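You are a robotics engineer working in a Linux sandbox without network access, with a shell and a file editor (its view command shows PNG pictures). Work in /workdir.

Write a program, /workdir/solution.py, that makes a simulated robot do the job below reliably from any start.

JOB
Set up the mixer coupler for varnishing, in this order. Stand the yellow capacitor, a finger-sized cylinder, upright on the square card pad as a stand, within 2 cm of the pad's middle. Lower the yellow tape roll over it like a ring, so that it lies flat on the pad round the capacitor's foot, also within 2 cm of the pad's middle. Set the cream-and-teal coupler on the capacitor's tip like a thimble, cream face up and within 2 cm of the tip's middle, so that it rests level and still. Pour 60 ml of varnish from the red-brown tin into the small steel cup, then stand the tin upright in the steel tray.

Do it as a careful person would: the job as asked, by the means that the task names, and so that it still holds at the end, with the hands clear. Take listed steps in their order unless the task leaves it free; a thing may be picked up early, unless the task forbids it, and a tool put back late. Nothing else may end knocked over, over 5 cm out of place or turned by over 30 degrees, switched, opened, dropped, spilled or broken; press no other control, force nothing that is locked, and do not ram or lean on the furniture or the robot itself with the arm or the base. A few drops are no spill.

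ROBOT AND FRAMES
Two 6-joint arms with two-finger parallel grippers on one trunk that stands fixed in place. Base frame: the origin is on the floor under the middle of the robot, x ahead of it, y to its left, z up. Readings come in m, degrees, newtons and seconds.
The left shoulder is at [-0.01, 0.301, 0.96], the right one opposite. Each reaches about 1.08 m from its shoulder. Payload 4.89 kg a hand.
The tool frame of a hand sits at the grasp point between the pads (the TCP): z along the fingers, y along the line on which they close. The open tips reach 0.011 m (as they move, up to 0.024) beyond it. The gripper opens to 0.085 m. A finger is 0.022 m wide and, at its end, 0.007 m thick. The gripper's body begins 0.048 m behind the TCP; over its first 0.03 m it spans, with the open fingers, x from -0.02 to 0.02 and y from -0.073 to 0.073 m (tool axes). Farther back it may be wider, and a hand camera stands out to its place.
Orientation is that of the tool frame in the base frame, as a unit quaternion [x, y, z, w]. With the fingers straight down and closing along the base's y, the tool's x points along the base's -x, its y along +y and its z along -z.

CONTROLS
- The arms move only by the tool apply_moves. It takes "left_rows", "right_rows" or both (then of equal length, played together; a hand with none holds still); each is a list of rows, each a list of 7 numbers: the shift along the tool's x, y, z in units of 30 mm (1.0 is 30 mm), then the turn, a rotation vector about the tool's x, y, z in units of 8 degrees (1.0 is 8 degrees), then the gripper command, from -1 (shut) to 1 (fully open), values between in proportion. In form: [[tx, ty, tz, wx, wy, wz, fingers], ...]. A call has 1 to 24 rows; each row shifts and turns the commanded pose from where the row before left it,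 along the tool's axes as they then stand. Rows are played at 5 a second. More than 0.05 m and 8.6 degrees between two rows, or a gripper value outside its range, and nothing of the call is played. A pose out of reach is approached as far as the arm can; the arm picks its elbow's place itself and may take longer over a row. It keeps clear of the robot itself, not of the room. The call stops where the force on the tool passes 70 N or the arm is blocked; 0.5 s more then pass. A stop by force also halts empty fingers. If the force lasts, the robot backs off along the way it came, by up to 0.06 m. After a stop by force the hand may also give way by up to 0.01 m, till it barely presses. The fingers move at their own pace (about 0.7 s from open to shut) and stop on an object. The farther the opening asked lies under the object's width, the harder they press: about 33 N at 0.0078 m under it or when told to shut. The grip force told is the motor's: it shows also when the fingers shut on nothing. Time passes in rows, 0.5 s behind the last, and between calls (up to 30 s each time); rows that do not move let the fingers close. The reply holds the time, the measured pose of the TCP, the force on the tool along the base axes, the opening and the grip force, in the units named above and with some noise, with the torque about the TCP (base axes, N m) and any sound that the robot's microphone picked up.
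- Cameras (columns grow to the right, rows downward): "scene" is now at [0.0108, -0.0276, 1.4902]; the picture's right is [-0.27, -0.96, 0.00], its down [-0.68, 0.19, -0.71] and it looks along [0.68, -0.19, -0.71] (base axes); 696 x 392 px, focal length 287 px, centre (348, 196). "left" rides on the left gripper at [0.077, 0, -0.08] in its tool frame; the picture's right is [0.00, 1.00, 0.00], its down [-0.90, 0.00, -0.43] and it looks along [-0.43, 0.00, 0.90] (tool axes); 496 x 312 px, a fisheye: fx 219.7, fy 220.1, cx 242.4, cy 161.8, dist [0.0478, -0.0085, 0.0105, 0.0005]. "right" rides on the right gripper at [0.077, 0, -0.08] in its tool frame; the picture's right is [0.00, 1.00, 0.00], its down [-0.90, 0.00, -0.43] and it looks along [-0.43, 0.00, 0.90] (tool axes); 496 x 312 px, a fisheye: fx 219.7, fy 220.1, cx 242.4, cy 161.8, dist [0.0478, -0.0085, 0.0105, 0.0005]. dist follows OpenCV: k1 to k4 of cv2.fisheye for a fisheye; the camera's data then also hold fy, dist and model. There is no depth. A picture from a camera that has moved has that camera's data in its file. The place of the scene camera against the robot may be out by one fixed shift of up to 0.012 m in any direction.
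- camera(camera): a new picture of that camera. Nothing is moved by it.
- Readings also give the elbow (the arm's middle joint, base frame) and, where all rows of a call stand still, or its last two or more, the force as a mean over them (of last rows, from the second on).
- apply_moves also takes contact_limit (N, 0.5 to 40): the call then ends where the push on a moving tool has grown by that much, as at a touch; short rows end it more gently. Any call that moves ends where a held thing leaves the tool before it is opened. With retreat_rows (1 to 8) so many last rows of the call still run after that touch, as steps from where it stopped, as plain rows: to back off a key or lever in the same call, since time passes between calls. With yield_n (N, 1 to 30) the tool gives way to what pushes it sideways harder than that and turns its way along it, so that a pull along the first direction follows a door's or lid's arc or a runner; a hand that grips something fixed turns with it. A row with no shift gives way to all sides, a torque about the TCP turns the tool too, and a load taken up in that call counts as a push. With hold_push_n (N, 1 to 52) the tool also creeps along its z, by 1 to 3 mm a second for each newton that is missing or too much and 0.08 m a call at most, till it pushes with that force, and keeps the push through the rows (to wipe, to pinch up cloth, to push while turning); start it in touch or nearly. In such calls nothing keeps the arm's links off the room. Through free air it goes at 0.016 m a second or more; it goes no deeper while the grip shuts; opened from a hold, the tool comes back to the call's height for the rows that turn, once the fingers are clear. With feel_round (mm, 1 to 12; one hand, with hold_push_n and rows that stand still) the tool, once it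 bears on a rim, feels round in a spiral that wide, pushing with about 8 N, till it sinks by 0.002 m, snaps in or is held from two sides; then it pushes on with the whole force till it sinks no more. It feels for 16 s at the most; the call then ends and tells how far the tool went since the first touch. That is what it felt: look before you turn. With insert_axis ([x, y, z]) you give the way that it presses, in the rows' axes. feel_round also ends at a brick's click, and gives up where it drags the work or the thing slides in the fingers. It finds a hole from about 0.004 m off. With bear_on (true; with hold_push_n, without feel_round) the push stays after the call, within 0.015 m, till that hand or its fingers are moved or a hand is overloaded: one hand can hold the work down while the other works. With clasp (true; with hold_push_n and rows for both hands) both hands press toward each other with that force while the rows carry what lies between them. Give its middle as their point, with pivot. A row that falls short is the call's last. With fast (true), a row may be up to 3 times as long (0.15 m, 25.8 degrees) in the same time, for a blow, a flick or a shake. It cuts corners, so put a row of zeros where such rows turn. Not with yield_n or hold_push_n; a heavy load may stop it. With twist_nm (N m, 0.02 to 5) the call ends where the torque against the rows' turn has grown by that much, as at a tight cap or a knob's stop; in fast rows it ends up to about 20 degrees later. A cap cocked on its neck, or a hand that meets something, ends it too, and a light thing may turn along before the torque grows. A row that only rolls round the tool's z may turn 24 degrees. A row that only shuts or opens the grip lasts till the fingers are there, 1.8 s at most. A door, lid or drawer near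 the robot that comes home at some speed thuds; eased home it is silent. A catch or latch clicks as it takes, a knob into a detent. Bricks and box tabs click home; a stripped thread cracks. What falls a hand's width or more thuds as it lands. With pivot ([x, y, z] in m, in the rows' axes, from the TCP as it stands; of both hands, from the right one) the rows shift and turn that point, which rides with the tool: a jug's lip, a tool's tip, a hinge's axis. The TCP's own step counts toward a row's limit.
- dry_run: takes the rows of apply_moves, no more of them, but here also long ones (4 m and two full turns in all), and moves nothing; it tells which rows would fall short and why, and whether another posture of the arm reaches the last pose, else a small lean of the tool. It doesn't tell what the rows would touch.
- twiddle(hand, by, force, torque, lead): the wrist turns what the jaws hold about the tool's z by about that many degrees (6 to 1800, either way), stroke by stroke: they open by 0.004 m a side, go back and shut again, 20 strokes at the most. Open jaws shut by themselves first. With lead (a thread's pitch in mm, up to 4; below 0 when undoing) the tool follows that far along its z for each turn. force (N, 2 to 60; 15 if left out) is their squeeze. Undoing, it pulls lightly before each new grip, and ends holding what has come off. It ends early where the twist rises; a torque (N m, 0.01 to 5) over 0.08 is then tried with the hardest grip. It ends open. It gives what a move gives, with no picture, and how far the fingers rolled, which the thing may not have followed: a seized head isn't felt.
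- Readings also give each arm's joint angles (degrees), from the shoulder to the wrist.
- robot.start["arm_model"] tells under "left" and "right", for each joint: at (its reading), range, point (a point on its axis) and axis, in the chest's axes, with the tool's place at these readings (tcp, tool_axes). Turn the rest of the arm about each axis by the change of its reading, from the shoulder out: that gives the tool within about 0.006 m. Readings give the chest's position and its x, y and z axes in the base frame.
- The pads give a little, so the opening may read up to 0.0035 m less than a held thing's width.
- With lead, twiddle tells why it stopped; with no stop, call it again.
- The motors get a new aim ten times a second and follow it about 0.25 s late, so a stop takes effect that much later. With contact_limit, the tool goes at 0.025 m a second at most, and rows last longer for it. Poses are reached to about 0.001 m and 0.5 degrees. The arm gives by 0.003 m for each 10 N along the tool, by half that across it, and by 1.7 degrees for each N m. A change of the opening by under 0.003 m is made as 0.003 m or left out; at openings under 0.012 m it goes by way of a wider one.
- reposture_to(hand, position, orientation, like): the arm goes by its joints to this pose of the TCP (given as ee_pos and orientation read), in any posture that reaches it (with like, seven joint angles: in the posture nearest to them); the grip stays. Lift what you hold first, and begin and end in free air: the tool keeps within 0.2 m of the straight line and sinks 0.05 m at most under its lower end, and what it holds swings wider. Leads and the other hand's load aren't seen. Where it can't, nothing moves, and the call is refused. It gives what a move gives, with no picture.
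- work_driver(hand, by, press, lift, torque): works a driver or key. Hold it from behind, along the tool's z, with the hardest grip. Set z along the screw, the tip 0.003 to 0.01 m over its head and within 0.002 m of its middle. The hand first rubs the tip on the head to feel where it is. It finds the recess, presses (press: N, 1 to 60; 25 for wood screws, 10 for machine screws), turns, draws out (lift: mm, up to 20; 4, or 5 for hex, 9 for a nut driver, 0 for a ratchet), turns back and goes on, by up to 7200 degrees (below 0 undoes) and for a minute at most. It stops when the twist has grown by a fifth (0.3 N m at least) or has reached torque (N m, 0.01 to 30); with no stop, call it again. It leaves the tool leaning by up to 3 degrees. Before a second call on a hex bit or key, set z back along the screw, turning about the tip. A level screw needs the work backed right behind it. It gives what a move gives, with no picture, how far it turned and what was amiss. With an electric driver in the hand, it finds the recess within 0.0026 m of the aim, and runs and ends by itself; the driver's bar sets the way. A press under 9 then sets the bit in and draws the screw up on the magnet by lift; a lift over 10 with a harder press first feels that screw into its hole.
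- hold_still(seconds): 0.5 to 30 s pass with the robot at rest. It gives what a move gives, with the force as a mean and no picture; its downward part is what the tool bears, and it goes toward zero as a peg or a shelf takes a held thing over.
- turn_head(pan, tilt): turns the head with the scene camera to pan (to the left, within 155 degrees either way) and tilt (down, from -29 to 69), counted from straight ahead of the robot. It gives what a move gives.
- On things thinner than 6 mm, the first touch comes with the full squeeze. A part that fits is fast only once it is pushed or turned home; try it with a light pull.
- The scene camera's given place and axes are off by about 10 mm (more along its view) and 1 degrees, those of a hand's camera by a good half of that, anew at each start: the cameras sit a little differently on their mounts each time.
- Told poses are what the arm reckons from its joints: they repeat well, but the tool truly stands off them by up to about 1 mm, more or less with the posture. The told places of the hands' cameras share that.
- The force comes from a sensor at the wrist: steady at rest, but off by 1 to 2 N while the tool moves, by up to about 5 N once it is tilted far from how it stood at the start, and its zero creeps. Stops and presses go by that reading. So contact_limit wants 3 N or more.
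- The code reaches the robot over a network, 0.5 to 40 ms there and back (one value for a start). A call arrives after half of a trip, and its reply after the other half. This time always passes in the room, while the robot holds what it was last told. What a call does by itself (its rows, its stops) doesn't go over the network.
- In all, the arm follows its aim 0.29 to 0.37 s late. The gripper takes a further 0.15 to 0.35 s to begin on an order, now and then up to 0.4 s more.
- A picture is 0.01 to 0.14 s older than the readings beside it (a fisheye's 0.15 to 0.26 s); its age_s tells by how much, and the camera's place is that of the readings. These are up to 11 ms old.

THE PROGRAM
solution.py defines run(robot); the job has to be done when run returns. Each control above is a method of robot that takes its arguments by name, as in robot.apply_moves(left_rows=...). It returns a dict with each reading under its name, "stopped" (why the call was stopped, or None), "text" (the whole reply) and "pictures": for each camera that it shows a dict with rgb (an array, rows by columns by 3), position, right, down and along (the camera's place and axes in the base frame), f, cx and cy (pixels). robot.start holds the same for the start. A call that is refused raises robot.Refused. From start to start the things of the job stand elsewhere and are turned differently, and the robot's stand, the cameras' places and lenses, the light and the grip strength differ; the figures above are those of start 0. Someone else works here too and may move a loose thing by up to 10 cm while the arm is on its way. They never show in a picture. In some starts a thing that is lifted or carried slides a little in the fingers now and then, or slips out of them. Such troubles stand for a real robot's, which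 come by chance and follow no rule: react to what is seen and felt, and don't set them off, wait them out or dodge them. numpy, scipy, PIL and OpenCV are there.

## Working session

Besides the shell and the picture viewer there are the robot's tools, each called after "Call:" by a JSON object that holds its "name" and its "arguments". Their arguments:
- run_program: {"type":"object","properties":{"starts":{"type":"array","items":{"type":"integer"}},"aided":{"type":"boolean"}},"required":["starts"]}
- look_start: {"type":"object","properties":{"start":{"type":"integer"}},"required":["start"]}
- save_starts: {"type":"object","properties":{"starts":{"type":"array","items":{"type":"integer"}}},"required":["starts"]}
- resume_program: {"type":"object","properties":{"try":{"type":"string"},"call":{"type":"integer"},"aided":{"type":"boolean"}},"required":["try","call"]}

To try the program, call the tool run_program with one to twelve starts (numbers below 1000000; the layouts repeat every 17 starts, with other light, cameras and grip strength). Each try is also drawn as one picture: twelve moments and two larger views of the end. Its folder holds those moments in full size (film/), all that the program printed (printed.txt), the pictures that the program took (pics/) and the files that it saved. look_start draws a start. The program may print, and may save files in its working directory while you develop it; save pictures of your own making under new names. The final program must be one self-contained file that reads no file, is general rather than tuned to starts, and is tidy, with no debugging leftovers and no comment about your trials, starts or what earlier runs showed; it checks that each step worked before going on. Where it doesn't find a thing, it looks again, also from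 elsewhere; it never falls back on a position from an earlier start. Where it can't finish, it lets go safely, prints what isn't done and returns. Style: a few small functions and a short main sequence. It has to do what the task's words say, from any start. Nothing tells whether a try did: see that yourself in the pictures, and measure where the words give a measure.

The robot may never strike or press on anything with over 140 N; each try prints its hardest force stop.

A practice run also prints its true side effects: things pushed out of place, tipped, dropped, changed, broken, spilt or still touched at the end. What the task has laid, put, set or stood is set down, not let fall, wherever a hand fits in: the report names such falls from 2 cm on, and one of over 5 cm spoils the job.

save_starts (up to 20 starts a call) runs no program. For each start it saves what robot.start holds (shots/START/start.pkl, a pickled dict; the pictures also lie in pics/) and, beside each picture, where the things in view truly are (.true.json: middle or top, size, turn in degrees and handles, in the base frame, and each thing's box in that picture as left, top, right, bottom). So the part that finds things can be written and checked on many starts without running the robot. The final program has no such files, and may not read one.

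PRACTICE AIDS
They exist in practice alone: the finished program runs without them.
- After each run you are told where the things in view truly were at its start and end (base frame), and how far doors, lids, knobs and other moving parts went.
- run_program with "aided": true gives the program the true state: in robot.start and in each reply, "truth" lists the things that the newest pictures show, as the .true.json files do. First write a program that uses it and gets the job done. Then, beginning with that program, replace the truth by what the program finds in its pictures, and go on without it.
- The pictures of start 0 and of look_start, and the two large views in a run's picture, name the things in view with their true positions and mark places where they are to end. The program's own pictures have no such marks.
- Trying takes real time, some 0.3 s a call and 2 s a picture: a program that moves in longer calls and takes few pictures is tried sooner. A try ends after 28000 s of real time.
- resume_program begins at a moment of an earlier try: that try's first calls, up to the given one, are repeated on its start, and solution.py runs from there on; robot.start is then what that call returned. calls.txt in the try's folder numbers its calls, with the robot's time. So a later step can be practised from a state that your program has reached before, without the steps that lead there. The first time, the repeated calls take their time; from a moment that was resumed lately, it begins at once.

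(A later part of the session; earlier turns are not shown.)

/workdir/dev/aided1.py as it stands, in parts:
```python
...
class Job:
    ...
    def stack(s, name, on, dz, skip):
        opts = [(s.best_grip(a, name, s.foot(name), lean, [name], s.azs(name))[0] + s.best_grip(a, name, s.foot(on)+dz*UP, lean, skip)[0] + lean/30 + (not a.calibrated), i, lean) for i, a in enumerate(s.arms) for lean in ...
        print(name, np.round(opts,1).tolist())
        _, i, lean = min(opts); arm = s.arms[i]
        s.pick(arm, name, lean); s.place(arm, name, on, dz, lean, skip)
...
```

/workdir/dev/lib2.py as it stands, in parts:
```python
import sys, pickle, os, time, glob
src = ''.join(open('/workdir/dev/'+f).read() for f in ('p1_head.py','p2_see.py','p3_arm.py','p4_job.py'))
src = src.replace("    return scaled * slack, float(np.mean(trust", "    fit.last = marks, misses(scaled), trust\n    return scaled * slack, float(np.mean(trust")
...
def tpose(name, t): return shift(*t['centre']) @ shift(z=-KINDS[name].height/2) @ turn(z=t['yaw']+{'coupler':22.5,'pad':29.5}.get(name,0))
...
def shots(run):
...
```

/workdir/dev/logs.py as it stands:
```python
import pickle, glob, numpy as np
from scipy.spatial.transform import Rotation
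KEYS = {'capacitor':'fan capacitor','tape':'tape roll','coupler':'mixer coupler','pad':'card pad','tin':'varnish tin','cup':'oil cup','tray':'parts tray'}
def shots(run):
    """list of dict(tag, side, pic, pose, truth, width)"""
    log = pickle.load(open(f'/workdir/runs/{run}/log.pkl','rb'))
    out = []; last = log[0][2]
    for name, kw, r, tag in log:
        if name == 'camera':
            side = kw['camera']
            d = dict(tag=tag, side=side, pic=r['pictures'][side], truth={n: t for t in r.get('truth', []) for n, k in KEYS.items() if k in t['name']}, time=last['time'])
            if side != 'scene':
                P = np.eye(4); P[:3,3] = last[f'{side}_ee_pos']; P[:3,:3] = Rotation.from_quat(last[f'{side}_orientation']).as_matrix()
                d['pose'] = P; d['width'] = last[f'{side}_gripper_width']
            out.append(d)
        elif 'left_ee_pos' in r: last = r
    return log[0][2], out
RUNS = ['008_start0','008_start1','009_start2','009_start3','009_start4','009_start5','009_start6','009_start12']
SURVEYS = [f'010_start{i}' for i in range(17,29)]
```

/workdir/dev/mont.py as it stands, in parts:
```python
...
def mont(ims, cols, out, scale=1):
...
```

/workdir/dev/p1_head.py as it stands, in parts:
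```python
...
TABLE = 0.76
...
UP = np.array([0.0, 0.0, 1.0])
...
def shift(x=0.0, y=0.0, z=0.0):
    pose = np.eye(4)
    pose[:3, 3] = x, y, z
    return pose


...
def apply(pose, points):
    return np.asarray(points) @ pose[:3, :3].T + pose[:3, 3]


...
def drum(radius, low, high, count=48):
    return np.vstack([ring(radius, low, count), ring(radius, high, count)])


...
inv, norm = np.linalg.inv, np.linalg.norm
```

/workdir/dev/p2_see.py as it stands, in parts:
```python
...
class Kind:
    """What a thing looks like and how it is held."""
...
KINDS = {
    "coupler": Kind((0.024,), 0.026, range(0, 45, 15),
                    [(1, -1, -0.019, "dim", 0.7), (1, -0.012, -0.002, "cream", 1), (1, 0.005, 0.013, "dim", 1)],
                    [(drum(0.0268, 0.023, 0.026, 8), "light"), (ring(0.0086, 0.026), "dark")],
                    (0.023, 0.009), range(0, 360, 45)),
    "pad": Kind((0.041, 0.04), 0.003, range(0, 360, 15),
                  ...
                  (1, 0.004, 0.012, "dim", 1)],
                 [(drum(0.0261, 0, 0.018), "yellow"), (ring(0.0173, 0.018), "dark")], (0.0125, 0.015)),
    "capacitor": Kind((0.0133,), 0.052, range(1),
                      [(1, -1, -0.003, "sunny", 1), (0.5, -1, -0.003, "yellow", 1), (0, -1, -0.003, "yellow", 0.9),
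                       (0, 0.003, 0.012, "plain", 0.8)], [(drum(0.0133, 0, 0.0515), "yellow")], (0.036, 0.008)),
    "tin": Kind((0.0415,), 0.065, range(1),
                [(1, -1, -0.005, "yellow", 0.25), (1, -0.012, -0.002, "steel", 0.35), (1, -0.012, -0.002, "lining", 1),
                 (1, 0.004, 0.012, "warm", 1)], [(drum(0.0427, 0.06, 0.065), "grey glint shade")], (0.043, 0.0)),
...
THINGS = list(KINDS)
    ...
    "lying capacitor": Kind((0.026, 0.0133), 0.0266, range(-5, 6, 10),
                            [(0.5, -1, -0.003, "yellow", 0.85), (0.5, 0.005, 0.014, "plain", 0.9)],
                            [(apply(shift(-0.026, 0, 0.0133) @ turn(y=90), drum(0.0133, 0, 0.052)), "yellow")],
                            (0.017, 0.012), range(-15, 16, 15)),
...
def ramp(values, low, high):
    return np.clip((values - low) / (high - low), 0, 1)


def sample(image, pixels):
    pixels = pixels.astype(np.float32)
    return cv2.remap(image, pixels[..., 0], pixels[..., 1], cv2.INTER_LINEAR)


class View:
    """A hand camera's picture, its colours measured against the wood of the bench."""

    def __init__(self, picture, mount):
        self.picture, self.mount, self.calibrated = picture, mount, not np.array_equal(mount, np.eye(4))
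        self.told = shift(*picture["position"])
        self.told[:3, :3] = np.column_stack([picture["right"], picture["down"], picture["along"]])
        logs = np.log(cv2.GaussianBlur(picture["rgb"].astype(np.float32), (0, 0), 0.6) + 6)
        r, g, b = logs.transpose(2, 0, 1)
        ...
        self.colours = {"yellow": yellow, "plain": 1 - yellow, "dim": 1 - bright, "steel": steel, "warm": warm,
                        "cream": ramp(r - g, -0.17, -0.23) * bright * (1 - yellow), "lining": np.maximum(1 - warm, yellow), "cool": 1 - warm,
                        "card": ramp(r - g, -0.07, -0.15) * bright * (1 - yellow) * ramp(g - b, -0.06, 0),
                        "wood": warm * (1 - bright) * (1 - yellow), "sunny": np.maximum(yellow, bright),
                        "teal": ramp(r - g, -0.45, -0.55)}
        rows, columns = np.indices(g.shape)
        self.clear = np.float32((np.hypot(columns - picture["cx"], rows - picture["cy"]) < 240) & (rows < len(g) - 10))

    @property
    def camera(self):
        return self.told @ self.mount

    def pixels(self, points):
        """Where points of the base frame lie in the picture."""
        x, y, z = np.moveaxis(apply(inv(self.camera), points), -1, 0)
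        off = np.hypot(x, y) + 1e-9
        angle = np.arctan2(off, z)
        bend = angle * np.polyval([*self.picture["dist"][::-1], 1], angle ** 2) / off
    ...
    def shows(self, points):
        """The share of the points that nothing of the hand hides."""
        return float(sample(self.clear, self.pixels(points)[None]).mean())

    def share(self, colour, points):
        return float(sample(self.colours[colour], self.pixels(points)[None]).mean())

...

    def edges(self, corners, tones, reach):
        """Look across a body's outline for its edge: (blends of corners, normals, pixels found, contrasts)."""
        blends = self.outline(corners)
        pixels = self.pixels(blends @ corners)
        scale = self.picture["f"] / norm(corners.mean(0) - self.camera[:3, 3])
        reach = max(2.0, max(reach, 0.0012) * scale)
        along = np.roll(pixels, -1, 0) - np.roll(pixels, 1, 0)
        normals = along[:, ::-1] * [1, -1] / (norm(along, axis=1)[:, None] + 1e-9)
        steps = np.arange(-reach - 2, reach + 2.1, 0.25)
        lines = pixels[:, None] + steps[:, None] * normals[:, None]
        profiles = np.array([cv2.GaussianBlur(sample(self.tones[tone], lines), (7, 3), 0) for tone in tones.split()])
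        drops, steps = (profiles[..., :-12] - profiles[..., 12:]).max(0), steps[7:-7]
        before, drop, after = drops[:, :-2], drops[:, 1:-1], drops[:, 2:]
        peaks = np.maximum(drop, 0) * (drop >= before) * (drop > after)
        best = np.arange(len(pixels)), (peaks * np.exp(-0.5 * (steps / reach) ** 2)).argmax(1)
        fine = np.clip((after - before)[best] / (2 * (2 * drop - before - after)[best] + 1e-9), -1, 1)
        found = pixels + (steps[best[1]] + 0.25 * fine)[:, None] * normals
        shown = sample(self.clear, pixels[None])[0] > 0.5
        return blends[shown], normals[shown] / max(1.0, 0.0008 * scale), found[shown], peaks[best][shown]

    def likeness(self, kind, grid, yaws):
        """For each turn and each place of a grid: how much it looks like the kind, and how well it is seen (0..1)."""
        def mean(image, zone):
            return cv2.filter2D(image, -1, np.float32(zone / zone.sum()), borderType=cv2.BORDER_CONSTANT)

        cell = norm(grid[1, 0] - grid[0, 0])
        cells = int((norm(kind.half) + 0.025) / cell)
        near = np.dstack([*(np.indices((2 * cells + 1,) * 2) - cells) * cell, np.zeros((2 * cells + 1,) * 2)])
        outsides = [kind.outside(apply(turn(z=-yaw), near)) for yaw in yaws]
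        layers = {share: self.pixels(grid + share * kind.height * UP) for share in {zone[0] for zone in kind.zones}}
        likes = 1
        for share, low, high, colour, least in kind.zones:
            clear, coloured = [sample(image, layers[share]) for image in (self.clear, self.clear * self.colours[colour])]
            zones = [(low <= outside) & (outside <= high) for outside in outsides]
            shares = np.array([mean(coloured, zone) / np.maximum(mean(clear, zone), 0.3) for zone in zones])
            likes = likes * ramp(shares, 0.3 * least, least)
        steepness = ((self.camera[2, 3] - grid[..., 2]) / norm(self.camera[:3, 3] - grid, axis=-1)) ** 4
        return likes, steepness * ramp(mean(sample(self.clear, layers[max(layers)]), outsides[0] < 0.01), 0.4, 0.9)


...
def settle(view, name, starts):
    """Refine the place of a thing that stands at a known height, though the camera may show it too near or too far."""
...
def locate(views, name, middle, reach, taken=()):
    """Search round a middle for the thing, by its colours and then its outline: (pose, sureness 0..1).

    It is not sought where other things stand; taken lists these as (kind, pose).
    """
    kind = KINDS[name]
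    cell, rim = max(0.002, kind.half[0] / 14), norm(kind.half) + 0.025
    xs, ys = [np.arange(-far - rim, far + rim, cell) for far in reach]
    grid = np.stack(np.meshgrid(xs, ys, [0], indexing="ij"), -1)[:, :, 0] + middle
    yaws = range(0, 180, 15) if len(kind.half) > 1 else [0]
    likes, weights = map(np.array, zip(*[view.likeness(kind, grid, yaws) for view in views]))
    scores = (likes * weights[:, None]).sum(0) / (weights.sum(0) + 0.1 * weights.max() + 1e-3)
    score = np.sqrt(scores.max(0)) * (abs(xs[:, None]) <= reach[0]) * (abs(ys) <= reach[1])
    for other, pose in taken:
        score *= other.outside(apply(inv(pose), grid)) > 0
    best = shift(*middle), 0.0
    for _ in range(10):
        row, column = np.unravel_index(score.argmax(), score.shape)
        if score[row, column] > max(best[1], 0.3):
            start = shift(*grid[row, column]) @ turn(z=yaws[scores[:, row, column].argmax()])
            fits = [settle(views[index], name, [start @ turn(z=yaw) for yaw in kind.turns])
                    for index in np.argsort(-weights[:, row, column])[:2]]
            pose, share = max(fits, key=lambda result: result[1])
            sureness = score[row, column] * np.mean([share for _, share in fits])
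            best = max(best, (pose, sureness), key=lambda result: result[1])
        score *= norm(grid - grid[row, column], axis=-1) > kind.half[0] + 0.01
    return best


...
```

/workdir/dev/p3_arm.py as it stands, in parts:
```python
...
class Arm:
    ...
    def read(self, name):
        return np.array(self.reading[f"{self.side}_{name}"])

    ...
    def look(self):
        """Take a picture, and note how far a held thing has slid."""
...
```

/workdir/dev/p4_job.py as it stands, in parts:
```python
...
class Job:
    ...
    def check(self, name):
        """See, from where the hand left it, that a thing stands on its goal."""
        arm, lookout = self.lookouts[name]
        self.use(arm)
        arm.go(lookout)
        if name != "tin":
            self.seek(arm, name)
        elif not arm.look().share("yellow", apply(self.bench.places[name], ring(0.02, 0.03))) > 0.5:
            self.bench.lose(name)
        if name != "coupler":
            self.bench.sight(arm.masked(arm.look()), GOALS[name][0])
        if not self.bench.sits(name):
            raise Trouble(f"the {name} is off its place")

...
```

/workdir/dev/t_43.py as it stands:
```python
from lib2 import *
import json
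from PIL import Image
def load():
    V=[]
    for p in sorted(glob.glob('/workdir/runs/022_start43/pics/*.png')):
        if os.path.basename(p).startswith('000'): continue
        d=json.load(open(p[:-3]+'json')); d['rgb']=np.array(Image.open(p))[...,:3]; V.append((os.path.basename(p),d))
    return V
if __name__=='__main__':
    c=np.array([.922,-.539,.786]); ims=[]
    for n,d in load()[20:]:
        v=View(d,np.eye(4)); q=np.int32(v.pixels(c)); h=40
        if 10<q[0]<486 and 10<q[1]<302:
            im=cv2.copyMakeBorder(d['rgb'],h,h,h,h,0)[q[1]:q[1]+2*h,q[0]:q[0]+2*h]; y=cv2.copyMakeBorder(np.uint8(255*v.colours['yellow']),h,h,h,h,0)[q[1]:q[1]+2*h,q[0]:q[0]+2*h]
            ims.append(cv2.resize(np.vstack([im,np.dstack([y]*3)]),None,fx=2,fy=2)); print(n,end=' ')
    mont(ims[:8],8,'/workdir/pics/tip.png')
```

```bash
cd /workdir/dev; ls ../runs/022_start43 | head; wc -l ../runs/022_start43/calls.txt; cat > t_w.py <<'E'
from lib2 import *
run,a,b=sys.argv[1],int(sys.argv[2]),int(sys.argv[3])
log=pickle.load(open(f'/workdir/runs/{run}/log.pkl','rb'))
for i in range(a,b):
    name,kw,r,tag=log[i]
    if name=='camera':
        print(i,'cam',tag[:30],[(t['name'][-8:],np.round(t['centre'],3).tolist(),t['tilt']) for t in r.get('truth',[]) if KEYS[sys.argv[4]] in t['name']]); continue
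    side='left' if 'left_rows' in kw else 'right'
    print(i,tag[:30],len(kw.get(side+'_rows',[])),np.round(r[side+'_ee_pos'],3),'w %.1f'%(1000*r[side+'_gripper_width']),'grip',r[side+'_grip_force'],r[side+'_contact_force'],r['stopped'],r.get('sound',''))
E
python t_w.py 023_start43 200 240 tin; sed -n '/^2[0-9][0-9]/p' ../runs/023_start43/out.txt | head -50
```

```text
calls.txt
film
film.png
out.txt
pics
printed.txt
solution.py
98 ../runs/022_start43/calls.txt
200 pick:tin<take:tin 1 [0.699 0.091 0.802] w 83.0 grip 32.2 [-0.7, -0.7, 0.5] None 
201 find_flats<pick:tin 1 [0.699 0.091 0.802] w 85.3 grip 0.0 [-0.7, -0.7, 0.2] None 
202 find_flats<pick:tin 4 [0.699 0.091 0.802] w 85.3 grip 0.0 [-0.3, -0.6, 0.2] None 
203 find_flats<pick:tin 1 [0.699 0.091 0.802] w 79.9 grip 33.2 [-0.3, -0.6, 0.1] None 
204 find_flats<pick:tin 1 [0.699 0.091 0.802] w 85.3 grip 0.0 [-0.3, -0.5, 0.1] None 
205 find_flats<pick:tin 8 [0.699 0.091 0.802] w 85.3 grip 0.1 [0.0, -0.8, 0.3] None 
206 find_flats<pick:tin 1 [0.699 0.091 0.803] w 84.0 grip 32.7 [0.0, -0.7, 0.2] None 
207 find_flats<pick:tin 1 [0.699 0.091 0.803] w 85.3 grip 0.1 [-0.2, -0.7, 0.1] None 
208 find_flats<pick:tin 8 [0.699 0.091 0.803] w 85.3 grip 0.0 [-0.5, -0.6, 0.2] None 
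209 find_flats<pick:tin 1 [0.699 0.091 0.803] w 79.9 grip 32.9 [-0.3, -0.8, 0.1] None 
210 travel<close_in:cup:tin 3 [0.699 0.091 0.834] w 79.9 grip 22.7 [-0.4, -0.4, 0.7] None 
211 travel<close_in:cup:tin 16 [ 0.693 -0.02   0.834] w 79.9 grip 32.6 [-0.5, -0.5, -0.2] None 
212 travel<close_in:cup:tin 1 [ 0.693 -0.02   0.834] w 79.9 grip 32.7 [-0.1, -0.6, -0.5] None 
213 cam seek:cup<close_in:cup:tin [('nish tin', [0.691, -0.018, 0.793], 0)]
214 close_in:cup:tin<pour 13 [0.659 0.012 0.877] w 79.9 grip 31.8 [0.1, -1.1, -1.5] None 
215 cam close_in:cup:tin<pour [('nish tin', [0.656, 0.014, 0.835], 0)]
216 close_in:cup:tin<pour 12 [0.616 0.048 0.862] w 79.9 grip 32.4 [-0.1, -1.1, -1.3] None 
217 cam close_in:cup:tin<pour [('nish tin', [0.613, 0.05, 0.82], 0)]
218 pour 8 [0.617 0.045 0.868] w 79.9 grip 32.0 [-0.4, -0.9, -1.4] None 
219 pour 8 [0.618 0.044 0.872] w 79.9 grip 32.0 [-0.4, -0.6, -1.7] None 
220 pour 8 [0.62  0.045 0.873] w 79.9 grip 32.4 [0.1, -0.9, -1.4] None 
221 pour 8 [0.62  0.045 0.862] w 79.9 grip 32.1 [-0.2, -0.9, -1.6] None 
222 pour 0 [0.62  0.045 0.862] w 79.9 grip 32.4 [-0.3, -0.9, -1.7] None 
223 cam measure<pour [('nish tin', [0.633, 0.034, 0.823], 28)]
224 cam measure<pour [('nish tin', [0.633, 0.034, 0.823], 28)]
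225 cam measure<pour [('nish tin', [0.633, 0.034, 0.823], 28)]
226 pour 3 [0.62  0.045 0.874] w 79.9 grip 32.3 [0.1, -0.6, -1.4] None 
227 pour 3 [0.62  0.046 0.871] w 79.9 grip 32.3 [-0.3, -0.9, -1.6] None 
228 pour 3 [0.618 0.047 0.867] w 79.9 grip 32.0 [-0.7, -1.1, -1.1] None 
229 pour 3 [0.617 0.049 0.862] w 79.9 grip 32.0 [-0.5, -1.0, -1.3] None 
230 recover 0 [0.617 0.049 0.862] w 79.9 grip 31.7 [-0.4, -1.0, -1.4] None 
231 recover 0 [0.617 0.049 0.862] w 79.9 grip 32.2 [-0.4, -1.0, -1.2] None 
232 recover 3 [0.616 0.048 0.909] w 79.9 grip 32.1 [-0.4, -1.0, -1.3] None 
233 travel<close_in:cup:tin 3 [0.618 0.047 0.876] w 79.9 grip 32.7 [2.0, -1.8, 5.5] None 
234 travel<close_in:cup:tin 8 [ 0.691 -0.016  0.871] w 79.9 grip 32.3 [-0.6, -1.0, -1.4] None 
235 travel<close_in:cup:tin 2 [ 0.692 -0.016  0.836] w 79.9 grip 32.4 [-2.0, 0.3, 8.1] None 
236 cam seek:cup<close_in:cup:tin [('nish tin', [0.688, -0.013, 0.795], 4)]
237 seek:cup<close_in:cup:tin 5 [0.672 0.023 0.863] w 79.9 grip 32.0 [-0.1, -1.6, -1.3] None 
238 cam seek:cup<close_in:cup:tin [('nish tin', [0.668, 0.026, 0.822], 3)]
239 seek:cup<close_in:cup:tin 7 [ 0.652 -0.057  0.883] w 79.9 grip 32.3 [-0.6, -0.6, -1.2] None 
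200   307 width 83.0 [517M 23s]
203   312 width 79.9 [517M 23s]
206   317 width 84.0 [517M 23s]
209   323 width 79.9 [517M 23s]
209   323 plan right tin cup [  0.7 140. ] [517M 24s]
213   330 gauge 6.4 room 344.8 share 0.31 tilt 1.6 keep 0.0 [517M 24s]
213   330 sight seek:cup<close_in:cup:tin cup moved 2.9 share 0.95 err [1, 0, -1] tilt 0 hand 0.34 err [4, -3, 25] tilt 0 [517M 24s]
215   333 gauge 292.5 room 350.7 share 0.28 tilt 0.2 keep 0.0 [517M 24s]
215   333 sight close_in:cup:tin<pour cup moved 1.8 share 0.97 err [-1, 0, -1] tilt 0 hand 0.42 err [2, -1, 29] tilt 0 [517M 24s]
216   336 ** MOVED cup [-20.  12.   0.] tilt 0 
217   336 gauge 7.9 room 343.4 share 0.36 tilt 2.0 keep 0.0 [517M 25s]
217   336 sight close_in:cup:tin<pour cup moved nan share 0.00 err [19, -12, -1] tilt 0 hand 0.40 err [4, -4, 25] tilt 0 [517M 25s]
223   348 gauge 20.1 room 208.0 share 0.29 tilt 32.2 keep 0.0 [517M 25s]
223   348 sight measure<pour cup moved inf share 0.30 err [19, -12, -1] tilt 0 hand 0.31 err [-11, 8, 25] tilt 28 [517M 25s]
224   348 gauge 21.5 room 202.7 share 0.27 tilt 33.1 keep 0.0 [517M 25s]
224   348 sight measure<pour cup moved inf share 0.30 err [19, -12, -1] tilt 0 hand 0.31 err [-11, 8, 25] tilt 28 [517M 25s]
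225   348 gauge 19.8 room 209.0 share 0.29 tilt 32.0 keep 0.0 [517M 26s]
225   348 sight measure<pour cup moved inf share 0.27 err [19, -12, -1] tilt 0 hand 0.30 err [-10, 8, 26] tilt 28 [517M 26s]
232   358 plan right tin cup [  0.5 140. ] [517M 26s]
234   362 ** MOVED cup [ 3. -3.  0.] tilt 0 
236   363 gauge 17.2 room 334.0 share 0.31 tilt 4.3 keep 0.0 [517M 27s]
236   363 locate cup 1 0.35 err [1, 1, -1] tilt 0 [517M 27s]
236   363 sight seek:cup<close_in:cup:tin cup moved inf share 0.16 err [18, -11, -1] tilt 0 hand 0.28 err [7, -5, 25] tilt 4 [517M 27s]
238   365 gauge 12.5 room 338.7 share 0.30 tilt 3.1 keep 0.0 [517M 27s]
238   365 locate cup 1 0.34 err [-1, 1, -1] tilt 0 [517M 27s]
238   365 sight seek:cup<close_in:cup:tin cup moved inf share 0.24 err [18, -11, -1] tilt 0 hand 0.33 err [6, -4, 25] tilt 3 [517M 27s]
240   367 gauge 14.0 room 337.2 share 0.32 tilt 3.5 keep 0.0 [517M 27s]
240   367 locate cup 1 0.46 err [0, 0, -1] tilt 0 [517M 27s]
240   367 sight seek:cup<close_in:cup:tin cup moved 21.2 share 0.18 err [0, 0, -1] tilt 0 hand 0.41 err [7, -4, 25] tilt 3 [517M 27s]
240   367 plan right tin cup [  0.4 150. ] [517M 27s]
244   373 gauge 6.9 room 344.4 share 0.35 tilt 1.7 keep 0.0 [517M 28s]
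244   373 sight seek:cup<close_in:cup:tin cup moved 0.9 share 0.91 err [0, 1, -1] tilt 0 hand 0.32 err [5, -2, 26] tilt 0 [517M 28s]
245   374 touch, left 62.9 [517M 28s]
246   374 gauge 5.3 room 345.9 share 0.32 tilt 1.3 keep 0.0 [517M 28s]
246   374 sight close_in:cup:tin<pour cup moved 0.4 share 0.93 err [0, 1, -1] tilt 0 hand 0.32 err [5, -2, 25] tilt 0 [517M 28s]
247   375 plan right tin cup [  0.8 120. ] [517M 28s]
251   379 gauge 3.2 room 348.0 share 0.33 tilt 0.8 keep 0.0 [517M 29s]
251   379 sight seek:cup<close_in:cup:tin cup moved 0.6 share 0.77 err [0, 1, -1] tilt 0 hand 0.36 err [2, -7, 32] tilt 0 [517M 29s]
253   383 gauge 8.4 room 342.9 share 0.31 tilt 2.1 keep 0.0 [517M 29s]
253   383 sight close_in:cup:tin<pour cup moved 0.9 share 1.00 err [-1, 1, -1] tilt 0 hand 0.40 err [3, -6, 25] tilt 0 [517M 29s]
254   386 ** MOVED cup [-12.  20.   0.] tilt 1 
255   386 gauge 8.1 room 343.1 share 0.33 tilt 2.0 keep 0.0 [517M 30s]
255   386 sight close_in:cup:tin<pour cup moved nan share 0.00 err [11, -19, -1] tilt 1 hand 0.49 err [3, -5, 25] tilt 0 [517M 30s]
261   398 gauge 14.9 room 211.7 share 0.30 tilt 31.5 keep 0.0 [517M 30s]
261   398 sight measure<pour cup moved inf share 0.27 err [10, -19, -1] tilt 0 hand 0.33 err [-7, 13, 29] tilt 26 [517M 30s]
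262   398 gauge 18.5 room 200.4 share 0.32 tilt 33.5 keep 0.0 [517M 30s]
262   398 sight measure<pour cup moved inf share 0.42 err [10, -19, -1] tilt 0 hand 0.34 err [-7, 13, 29] tilt 26 [517M 30s]
263   398 gauge 18.9 room 198.4 share 0.30 tilt 33.9 keep 0.0 [517M 30s]
263   398 sight measure<pour cup moved inf share 0.28 err [10, -19, -1] tilt 0 hand 0.32 err [-7, 13, 29] tilt 26 [517M 30s]
270   407 plan right tin cup [  0.7 120. ] [517M 31s]
```

```bash
cd /workdir/dev; mkdir -p bak3; cp p*.py rec.py bak3/; python - <<'E'
s=open('p2_see.py').read()
a=s.index('class View:'); b=s.index('    @property\n    def camera')
s=s[:a]+'''def tones(logs):
    """Measures along which edges are sought, from the logarithms of red, green and blue."""
    r, g, b = np.moveaxis(logs, -1, 0)
    light = (np.exp(g) + np.exp(b)) / 2
    return {"light": light, "dark": -light, "glint": np.log(light) / 2, "shade": -np.log(light) / 2, "wet": g - b,
            "yellow": np.exp(g) - 0.7 * np.exp(b), "grey": 1.5 * (g - r), "lemon": 1.5 * (1.15 * g - r - 0.15 * b)}


def colours(logs):
    """How far (0..1) each colour applies. The ochre mat at the back of the bench counts as wood."""
    r, g, b = np.moveaxis(logs, -1, 0)
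    warm, amber = ramp(r - g, -0.2, -0.12), ramp(g - b, 0.15, 0.28) * ramp(r - g, 0.1, 0)
    yellow = amber * ramp(1.15 * g - r - 0.15 * b, 0.12, 0.17)
    pale = ramp(g, 0.3, 0.55) * (1 - amber)
    return {"yellow": yellow, "plain": 1 - yellow, "amber": amber, "teal": ramp(r - g, -0.45, -0.55),
            "sunny": yellow + pale, "dim": 1 - ramp(g, 0.3, 0.55) * (1 - amber + yellow),
            "warm": warm, "cool": 1 - warm, "wood": warm * (1 - pale - yellow),
            "cream": pale * ramp(r - g, -0.17, -0.23), "card": pale * ramp(r - g, -0.07, -0.15) * ramp(g - b, -0.06, 0),
            "steel": (1 - warm) * ramp(g - b, 0.05, -0.03), "lining": np.maximum(1 - warm, amber)}


class View:
    """A hand camera's picture, its colours measured against the wood of the bench."""

    def __init__(self, picture, mount):
        self.picture, self.mount, self.calibrated = picture, mount, not np.array_equal(mount, np.eye(4))
        self.told = shift(*picture["position"])
        self.told[:3, :3] = np.column_stack([picture["right"], picture["down"], picture["along"]])
        logs = np.log(cv2.GaussianBlur(picture["rgb"].astype(np.float32), (0, 0), 0.6) + 6)
        r, g, b = logs.transpose(2, 0, 1)
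        wood = (abs(r - g - 0.34) < 0.16) & (abs(g - b - 0.21) < 0.19) & (g > 3.7)
        self.logs = logs - np.median(logs[wood if wood.any() else g > 0], axis=0)
        rows, columns = np.indices(g.shape)
        self.clear = np.float32((np.hypot(columns - picture["cx"], rows - picture["cy"]) < 240) & (rows < len(g) - 10))

'''+s[b:]
s=s.replace('''        return float(sample(self.colours[colour], self.pixels(points)[None]).mean())''','''        return float(colours(sample(self.logs, self.pixels(points)[None]))[colour].mean())''')
s=s.replace('def edges(self, corners, tones, reach):','def edges(self, corners, names, reach):')
s=s.replace('''        lines = pixels[:, None] + steps[:, None] * normals[:, None]
        profiles = np.array([cv2.GaussianBlur(sample(self.tones[tone], lines), (7, 3), 0) for tone in tones.split()])
''','''        lines = tones(sample(self.logs, pixels[:, None] + steps[:, None] * normals[:, None]))
        profiles = np.array([cv2.GaussianBlur(lines[name], (7, 3), 0) for name in names.split()])
''')
s=s.replace('''        likes = 1
        for share, low, high, colour, least in kind.zones:
            clear, coloured = [sample(image, layers[share]) for image in (self.clear, self.clear * self.colours[colour])]
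''','''        likes, masks = 1, colours(self.logs)
        for share, low, high, colour, least in kind.zones:
            clear, coloured = [sample(image, layers[share]) for image in (self.clear, self.clear * masks[colour])]
''')
s=s.replace('''    likes, weights = map(np.array, zip(*[view.likeness(kind, grid, yaws) for view in views]))
    scores = (likes * weights[:, None]).sum(0) / (weights.sum(0) + 0.1 * weights.max() + 1e-3)
''','''    scores, weights = 0, np.zeros((len(views), len(xs), len(ys)), np.float32)
    for index, view in enumerate(views):
        likes, weights[index] = view.likeness(kind, grid, yaws)
        scores += likes * weights[index]
    scores /= weights.sum(0) + 0.1 * weights.max() + 1e-3
''')
s=s.replace('[(1, -1, -0.005, "yellow", 0.25), (1, -0.012','[(1, -1, -0.005, "amber", 0.25), (1, -0.012')
s=s.replace('(drum(0.0261, 0, 0.018), "yellow")','(drum(0.0261, 0, 0.018), "yellow lemon")').replace('[(drum(0.0133, 0, 0.0515), "yellow")]','[(drum(0.0133, 0, 0.0515), "yellow lemon")]').replace('drum(0.0133, 0, 0.052)), "yellow")]','drum(0.0133, 0, 0.052)), "yellow lemon")]')
open('p2_see.py','w').write(s)
s=open('p4_job.py').read()
s=s.replace('arm.look().share("yellow", apply','arm.look().share("amber", apply')
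open('p4_job.py','w').write(s)
E
grep -n '"blue"\|blue' p*.py
cat > t_43b.py <<'E'
from t_43 import *
P=load(); c=np.array([.922,-.539,TABLE])
V=[View(d,np.eye(4)) for n,d in P]
names=[n for n,d in P]; print(names)
for i in range(20,len(P)):
    v=V[i]
    if v.shows(apply(shift(*c),drum(.013,0,.052)))>.9:
        p,sc=locate([v],'capacitor',c+[-.07,.02,0],(.12,.12)); print(names[i],'%.2f'%norm(v.camera[:3,3]-c),'%.2f'%sc,np.round(1000*(p[:3,3]-c)))
for st in ('capacitor','lying capacitor','tape'):
    t0=time.time(); p,sc=locate(V[-10:],st,(.78,0,TABLE),(.26,.75)); print(st,round(sc,2),np.round(p[:3,3],3),round(time.time()-t0))
import resource; print(resource.getrusage(0).ru_maxrss>>10)
E
python t_43b.py
```

```text
p2_see.py:87:    """Measures along which edges are sought, from the logarithms of red, green and blue."""
['003_left.png', '006_left.png', '008_left.png', '010_left.png', '013_left.png', '017_right.png', '019_right.png', '021_right.png', '024_right.png', '026_right.png', '029_right.png', '032_right.png', '034_right.png', '037_right.png', '039_right.png', '041_right.png', '044_right.png', '046_right.png', '048_right.png', '051_right.png', '053_right.png', '057_right.png', '059_right.png', '062_right.png', '070_left.png', '072_left.png', '074_left.png', '077_left.png', '079_left.png', '083_right.png', '085_right.png', '087_right.png', '090_right.png', '092_right.png', '096_left.png', '099_left.png', '101_left.png', '103_left.png', '105_left.png', '109_right.png', '111_right.png', '114_right.png', '116_right.png', '118_right.png']
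053_right.png 0.23 0.81 [-2.  4.  0.]
057_right.png 0.29 0.80 [-2.  3.  0.]
059_right.png 0.32 0.80 [-2.  4.  0.]
062_right.png 0.35 0.72 [-3.  3.  0.]
070_left.png 0.77 0.74 [-4.  9.  0.]
072_left.png 0.84 0.56 [ 5. -3.  0.]
083_right.png 0.77 0.72 [-3.  1.  0.]
085_right.png 0.62 0.79 [-1. -3.  0.]
087_right.png 0.59 0.00 [-70.  20.   0.]
090_right.png 0.48 0.85 [ 0. -2.  0.]
092_right.png 0.55 0.84 [ 1. -1.  0.]
099_left.png 0.84 0.00 [-70.  20.   0.]
103_left.png 1.11 0.45 [ 3. 11.  0.]
111_right.png 0.60 0.00 [-70.  20.   0.]
114_right.png 0.56 0.77 [-0. -4.  0.]
116_right.png 0.44 0.78 [-2. -1.  0.]
118_right.png 0.50 0.37 [ 38. -85.   0.]
capacitor 0.33 [ 0.92 -0.54  0.76] 2
lying capacitor 0.73 [ 0.961 -0.625  0.76 ] 8
tape 0.86 [ 0.674 -0.548  0.76 ] 2
363
```

```bash
cd /workdir/dev; cat > t_43c.py <<'E'
from t_43 import *
P=load(); c=np.array([.922,-.539,TABLE]); k=KINDS['capacitor']; ims=[]
xs=np.arange(-.06,.06,.002); grid=np.stack(np.meshgrid(xs,xs,[0],indexing='ij'),-1)[:,:,0]+c
for n,d in P[-10:]+P[29:34]:
    v=View(d,np.eye(4)); L,W=v.likeness(k,grid,[0]); i=np.unravel_index(L[0].argmax(),W.shape)
    z=[]
    for zone in k.zones:
        kk=Kind(k.half,k.height,k.turns,[zone],k.edges); z.append(v.likeness(kk,grid,[0])[0][0][30,30])
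    print(n,'w %.2f'%W[30,30],'like %.2f'%L[0][30,30],'best %.2f'%L.max(),np.round(1000*(grid[i]-c)),np.round(z,2),'share %.2f'%settle(v,'capacitor',[shift(*c)])[1])
    q=np.int32(v.pixels(c+.026*UP)); h=30
    if 10<q[0]<486 and 10<q[1]<302 and W[30,30]>.1:
        im=cv2.copyMakeBorder(d['rgb'],h,h,h,h,0)[q[1]:q[1]+2*h,q[0]:q[0]+2*h]; y=cv2.copyMakeBorder(np.uint8(255*colours(v.logs)['yellow']),h,h,h,h,0)[q[1]:q[1]+2*h,q[0]:q[0]+2*h]
        ims.append(cv2.resize(np.vstack([im,np.dstack([y]*3)]),None,fx=3,fy=3))
mont(ims[:8],8,'/workdir/pics/tip.png')
E
python t_43c.py; python - <<'E'
import json,glob,numpy as np
for s in range(17):
    T={}
    for p in glob.glob(f'/workdir/shots/{s}/pics/*.true.json'):
        d=json.load(open(p)); d=d if isinstance(d,list) else d.get('things',d)
        for t in d: T[t['name']]=t
    print(s,[(n[-22:],np.round(t.get('centre',t.get('top')),2).tolist()) for n,t in T.items() if 'driver' in n or 'stator' in n][:3], max(round(t['centre'][0],2) for n,t in T.items() if any(k in n for k in ('fan capacitor','tape roll','mixer coupler','card pad','varnish tin','oil cup')) and 'centre' in t))
E
```

```text
096_left.png w 0.00 like 0.00 best 0.00 [-60. -60.   0.] [0. 0. 0. 1.] share 0.00
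099_left.png w 0.03 like 0.00 best 0.00 [-60. -60.   0.] [0. 0. 0. 1.] share 0.03
101_left.png w 0.00 like 0.00 best 0.00 [-60. -60.   0.] [0. 0. 0. 1.] share 0.00
103_left.png w 0.01 like 0.05 best 0.45 [ 2. 20.  0.] [0.94 0.99 1.   0.06] share 0.79
105_left.png w 0.00 like 0.00 best 0.00 [-60. -60.   0.] [0. 0. 0. 0.] share 0.00
109_right.png w 0.00 like 0.00 best 0.00 [-60. -60.   0.] [0. 0. 0. 1.] share 0.31
111_right.png w 0.10 like 0.00 best 0.00 [-60. -60.   0.] [0.41 0.   0.   1.  ] share 0.31
114_right.png w 0.14 like 0.84 best 0.96 [-2. -2.  0.] [1.   0.98 0.9  0.95] share 0.96
116_right.png w 0.36 like 0.98 best 0.99 [-2.  0.  0.] [1.   0.99 1.   1.  ] share 0.88
118_right.png w 0.21 like 0.00 best 0.00 [-60. -60.   0.] [0. 0. 0. 1.] share 0.04
083_right.png w 0.07 like 0.87 best 0.89 [-4.  0.  0.] [1.   1.   1.   0.87] share 0.89
085_right.png w 0.18 like 0.87 best 0.94 [-2. -2.  0.] [1.   0.99 0.94 0.93] share 0.92
087_right.png w 0.21 like 0.00 best 0.00 [-60. -60.   0.] [0. 0. 0. 1.] share 0.06
090_right.png w 0.47 like 0.96 best 0.97 [ 0. -2.  0.] [1.   0.98 1.   0.97] share 0.95
092_right.png w 0.27 like 0.86 best 0.98 [4. 0. 0.] [1.   0.98 0.88 1.  ] share 0.96
0 [] 0.86
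1 [] 0.92
2 [] 0.98
3 [] 0.87
4 [] 0.86
5 [('128 mm rewound stator', [1.04, -0.48, 0.89])] 0.76
6 [] 0.72
7 [] 0.87
8 [] 0.81
9 [] 0.83
10 [] 0.87
11 [] 0.76
12 [] 0.95
13 [] 0.82
14 [('stator shaft', [1.03, -0.29, 0.81])] 0.89
15 [] 0.72
16 [] 0.88
```

View /workdir/pics/tip.png

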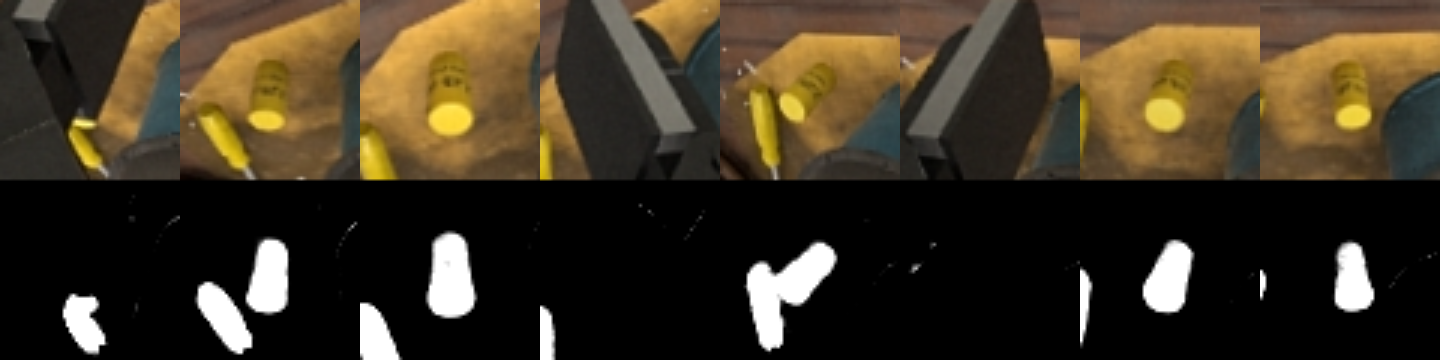

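```bash
cd /workdir/dev; grep -l "tumbled lying capacitor" ../runs/0*/out.txt; for f in $(grep -l "tumbled lying capacitor" ../runs/02*/out.txt ../runs/019*/out.txt); do echo $f; grep -n "locate lying capacitor\|Trouble" $f | head -3; done
cat > t_fp.py <<'E'
from lib2 import *
from multiprocessing import Pool
def one(a):
    run, first = a
    S=[s for s in shots(run).values() if s.i>first and s.tag.startswith('survey')][:10]
    V=[view(s) for s in S]; T={}
    for s in S: T.update(s.truth)
    line=run.ljust(12); t0=time.time()
    taken=[(KINDS[o],tpose(o,T[o])) for o in THINGS if o!='pad' and o in T and (o!='capacitor' or not first)]
    for st in ['lying capacitor']+['capacitor']*(not first):
        p,sc=locate(V,st,(.78,0,TABLE),(.26,.75),[(Kind(tuple(h+.01 for h in k.half),0,0,0,0),t) for k,t in taken]); line+=f' {st[:2]} {sc:.2f}@{1000*norm((p[:3,3]-T["capacitor"]["centre"])[:2]):.0f} {np.round(p[:2,3],2)}'
    return line+f' {time.time()-t0:.0f}s'
cv2.setNumThreads(1)
if __name__=='__main__':
    jobs=[(a.split(':')[0],int((a+':0').split(':')[1])) for a in sys.argv[1:]]
    with Pool(2) as p:
        for l in p.imap(one,jobs): print(l,flush=True)
E
nproc; python t_fp.py 021_start{29..40} 022_start{41,42,44,45} 023_start43
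```

```text
../runs/019_start14/out.txt
../runs/019_start3/out.txt
../runs/019_start7/out.txt
../runs/020_start1/out.txt
../runs/020_start10/out.txt
../runs/020_start12/out.txt
../runs/020_start14/out.txt
../runs/020_start3/out.txt
../runs/020_start5/out.txt
../runs/022_start46/out.txt
../runs/020_start1/out.txt
27:Trouble: the capacitor is not where it was
29: 82   135 locate lying capacitor 10 0.88 err [-1, -1, -1] tilt 90
82:Trouble: the coupler is not where it was
../runs/020_start10/out.txt
26:Trouble: the capacitor is not where it was
28: 82   129 locate lying capacitor 10 0.92 err [0, -3, -1] tilt 90
95:Trouble: the lying coupler is not where it was
../runs/020_start12/out.txt
27:Trouble: the capacitor is not where it was
29:104   164 locate lying capacitor 10 0.89 err [0, -3, -1] tilt 90
46:Trouble: the right arm was stopped: stopped in row 19 (right hand): the held thing left the tool; the commanded pose is now the measured one
../runs/020_start14/out.txt
26:Trouble: the capacitor is not where it was
28: 82   134 locate lying capacitor 10 0.84 err [-1, 0, -1] tilt 90
92:Trouble: the lying coupler is not where it was
../runs/020_start3/out.txt
26:Trouble: the capacitor is not where it was
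28: 82   134 locate lying capacitor 10 0.87 err [0, 1, -1] tilt 90
68:Trouble: the right arm was stopped: stopped in row 5 (right hand): the held thing left the tool; the commanded pose is now the measured one
../runs/020_start5/out.txt
28:Trouble: the capacitor is not where it was
30: 82   135 locate lying capacitor 10 0.9 err [-1, -2, 0] tilt 90
83:Trouble: the coupler is not where it was
../runs/022_start46/out.txt
37:Trouble: the capacitor slipped out
39:132   221 locate lying capacitor 10 0.93 err [-2, -2, -1] tilt 90
../runs/019_start14/out.txt
8: 22    29 locate lying capacitor 10 0.54 err [246, 269, -13] tilt 0
29:Trouble: the capacitor is not where it was
31: 82   152 locate lying capacitor 10 0.85 err [-1, 0, 0] tilt 90
../runs/019_start3/out.txt
8: 22    30 locate lying capacitor 10 0.65 err [238, 277, -13] tilt 0
29:Trouble: the capacitor is not where it was
31: 82   152 locate lying capacitor 10 0.92 err [0, -3, -1] tilt 90
../runs/019_start7/out.txt
8: 22    27 locate lying capacitor 10 0.7 err [108, 353, -13] tilt 0
29:Trouble: the capacitor is not where it was
31: 82   152 locate lying capacitor 10 0.84 err [0, -3, -1] tilt 90
2
021_start29  ly 0.52@198 [ 0.91 -0.53] ca 0.22@368 [ 1.03 -0.67] 10s
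021_start30  ly 0.50@531 [0.94 0.06] ca 0.24@489 [ 1.   -0.67] 10s
021_start31  ly 0.49@409 [0.98 0.06] ca 0.23@516 [ 1.04 -0.67] 10s
021_start32  ly 0.51@570 [ 0.98 -0.68] ca 0.29@535 [ 0.94 -0.67] 10s
021_start33  ly 0.62@437 [0.99 0.11] ca 0.26@4 [ 0.88 -0.31] 10s
021_start34  ly 0.59@528 [ 1.03 -0.73] ca 0.34@489 [ 0.99 -0.72] 10s
021_start35  ly 0.52@367 [0.99 0.07] ca 0.14@814 [0.73 0.7 ] 10s
021_start36  ly 0.63@13 [ 0.94 -0.26] ca 0.15@439 [ 1.06 -0.67] 10s
021_start37  ly 0.58@515 [ 1.06 -0.63] ca 0.16@942 [0.74 0.72] 10s
021_start38  ly 0.60@377 [0.94 0.11] ca 0.14@1009 [0.64 0.73] 10s
021_start39  ly 0.53@614 [0.94 0.07] ca 0.55@14 [ 0.75 -0.53] 10s
021_start40  ly 0.60@421 [0.89 0.07] ca 0.23@440 [ 0.95 -0.67] 10s
022_start41  ly 0.66@375 [ 1.01 -0.68] ca 0.23@359 [ 0.99 -0.67] 10s
022_start42  ly 0.60@231 [ 1.   -0.62] ca 0.16@1213 [0.72 0.72] 10s
022_start44  ly 0.45@284 [ 1.03 -0.68] ca 0.26@263 [ 1.01 -0.68] 10s
022_start45  ly 0.59@438 [0.94 0.07] ca 0.25@603 [ 1.01 -0.67] 10s
023_start43  ly 0.78@145 [ 0.96 -0.63] ca 0.15@125 [ 0.94 -0.62] 10s
```

```bash
cd /workdir/dev; grep -n "Trouble: the capacitor" -B1 ../runs/020_start{1,12}/out.txt ../runs/022_start46/out.txt | cut -c1-80; python t_fp.py 020_start{1,10,14,3,5}:57 020_start12:79 022_start46:105 019_start{14,3,7}:57
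sed -i 's/\[(0.5, -1, -0.003, "yellow", 0.85), (0.5, 0.005, 0.014, "plain", 0.9)\]/[(0.5, -1, -0.003, "yellow", 1), (0.5, 0.006, 0.016, "bare", 1)]/; s/"plain": 1 - yellow,/"plain": 1 - yellow, "bare": 1 - 4 * yellow,/' p2_see.py;  python t_fp.py 020_start{1,10,14,3,5}:57 020_start12:79 022_start46:105 019_start{14,3,7}:57  021_start{33,34,36,37,38,40} 022_start{41,42,45} 023_start43
```

```text
../runs/020_start1/out.txt-26- 58   100 ** upset 90
../runs/020_start1/out.txt:27:Trouble: the capacitor is not where it was
--
../runs/020_start12/out.txt-26- 80   129 ** upset 90
../runs/020_start12/out.txt:27:Trouble: the capacitor is not where it was
--
../runs/022_start46/out.txt-36-106   183 ** STOP stopped in row 3 (right hand): 
../runs/022_start46/out.txt:37:Trouble: the capacitor slipped out
020_start1   ly 0.89@2 [ 0.67 -0.12] 8s
020_start10  ly 0.96@3 [ 0.79 -0.54] 8s
020_start14  ly 0.86@1 [ 0.72 -0.27] 8s
020_start3   ly 0.88@1 [ 0.73 -0.24] 8s
020_start5   ly 0.93@2 [ 0.74 -0.53] 8s
020_start12  ly 0.96@2 [ 0.86 -0.36] 8s
022_start46  ly 0.98@3 [ 0.76 -0.27] 8s
019_start14  ly 0.87@1 [ 0.72 -0.27] 8s
019_start3   ly 0.97@3 [ 0.74 -0.24] 8s
019_start7   ly 0.86@3 [ 0.83 -0.36] 8s
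020_start1   ly 0.81@2 [ 0.67 -0.12] 8s
020_start10  ly 0.89@3 [ 0.79 -0.54] 8s
020_start14  ly 0.75@1 [ 0.72 -0.27] 8s
020_start3   ly 0.75@1 [ 0.73 -0.24] 8s
020_start5   ly 0.83@2 [ 0.74 -0.53] 8s
020_start12  ly 0.80@2 [ 0.87 -0.36] 8s
022_start46  ly 0.89@3 [ 0.76 -0.27] 7s
019_start14  ly 0.76@1 [ 0.72 -0.27] 8s
019_start3   ly 0.78@3 [ 0.74 -0.24] 8s
019_start7   ly 0.74@3 [ 0.83 -0.36] 8s
021_start33  ly 0.49@437 [0.99 0.11] ca 0.26@4 [ 0.88 -0.31] 10s
021_start34  ly 0.29@524 [0.93 0.  ] ca 0.34@489 [ 0.99 -0.72] 10s
021_start36  ly 0.34@12 [ 0.94 -0.26] ca 0.15@439 [ 1.06 -0.67] 9s
021_start37  ly 0.36@395 [0.97 0.1 ] ca 0.16@942 [0.74 0.72] 9s
021_start38  ly 0.44@401 [ 1.01 -0.63] ca 0.14@1009 [0.64 0.73] 9s
021_start40  ly 0.36@458 [ 0.97 -0.67] ca 0.23@440 [ 0.95 -0.67] 10s
022_start41  ly 0.43@425 [0.95 0.06] ca 0.23@359 [ 0.99 -0.67] 10s
022_start42  ly 0.34@231 [ 1.   -0.62] ca 0.16@1213 [0.72 0.72] 10s
022_start45  ly 0.46@438 [0.94 0.07] ca 0.25@603 [ 1.01 -0.67] 10s
023_start43  ly 0.48@144 [ 0.96 -0.63] ca 0.15@125 [ 0.94 -0.62] 10s
```

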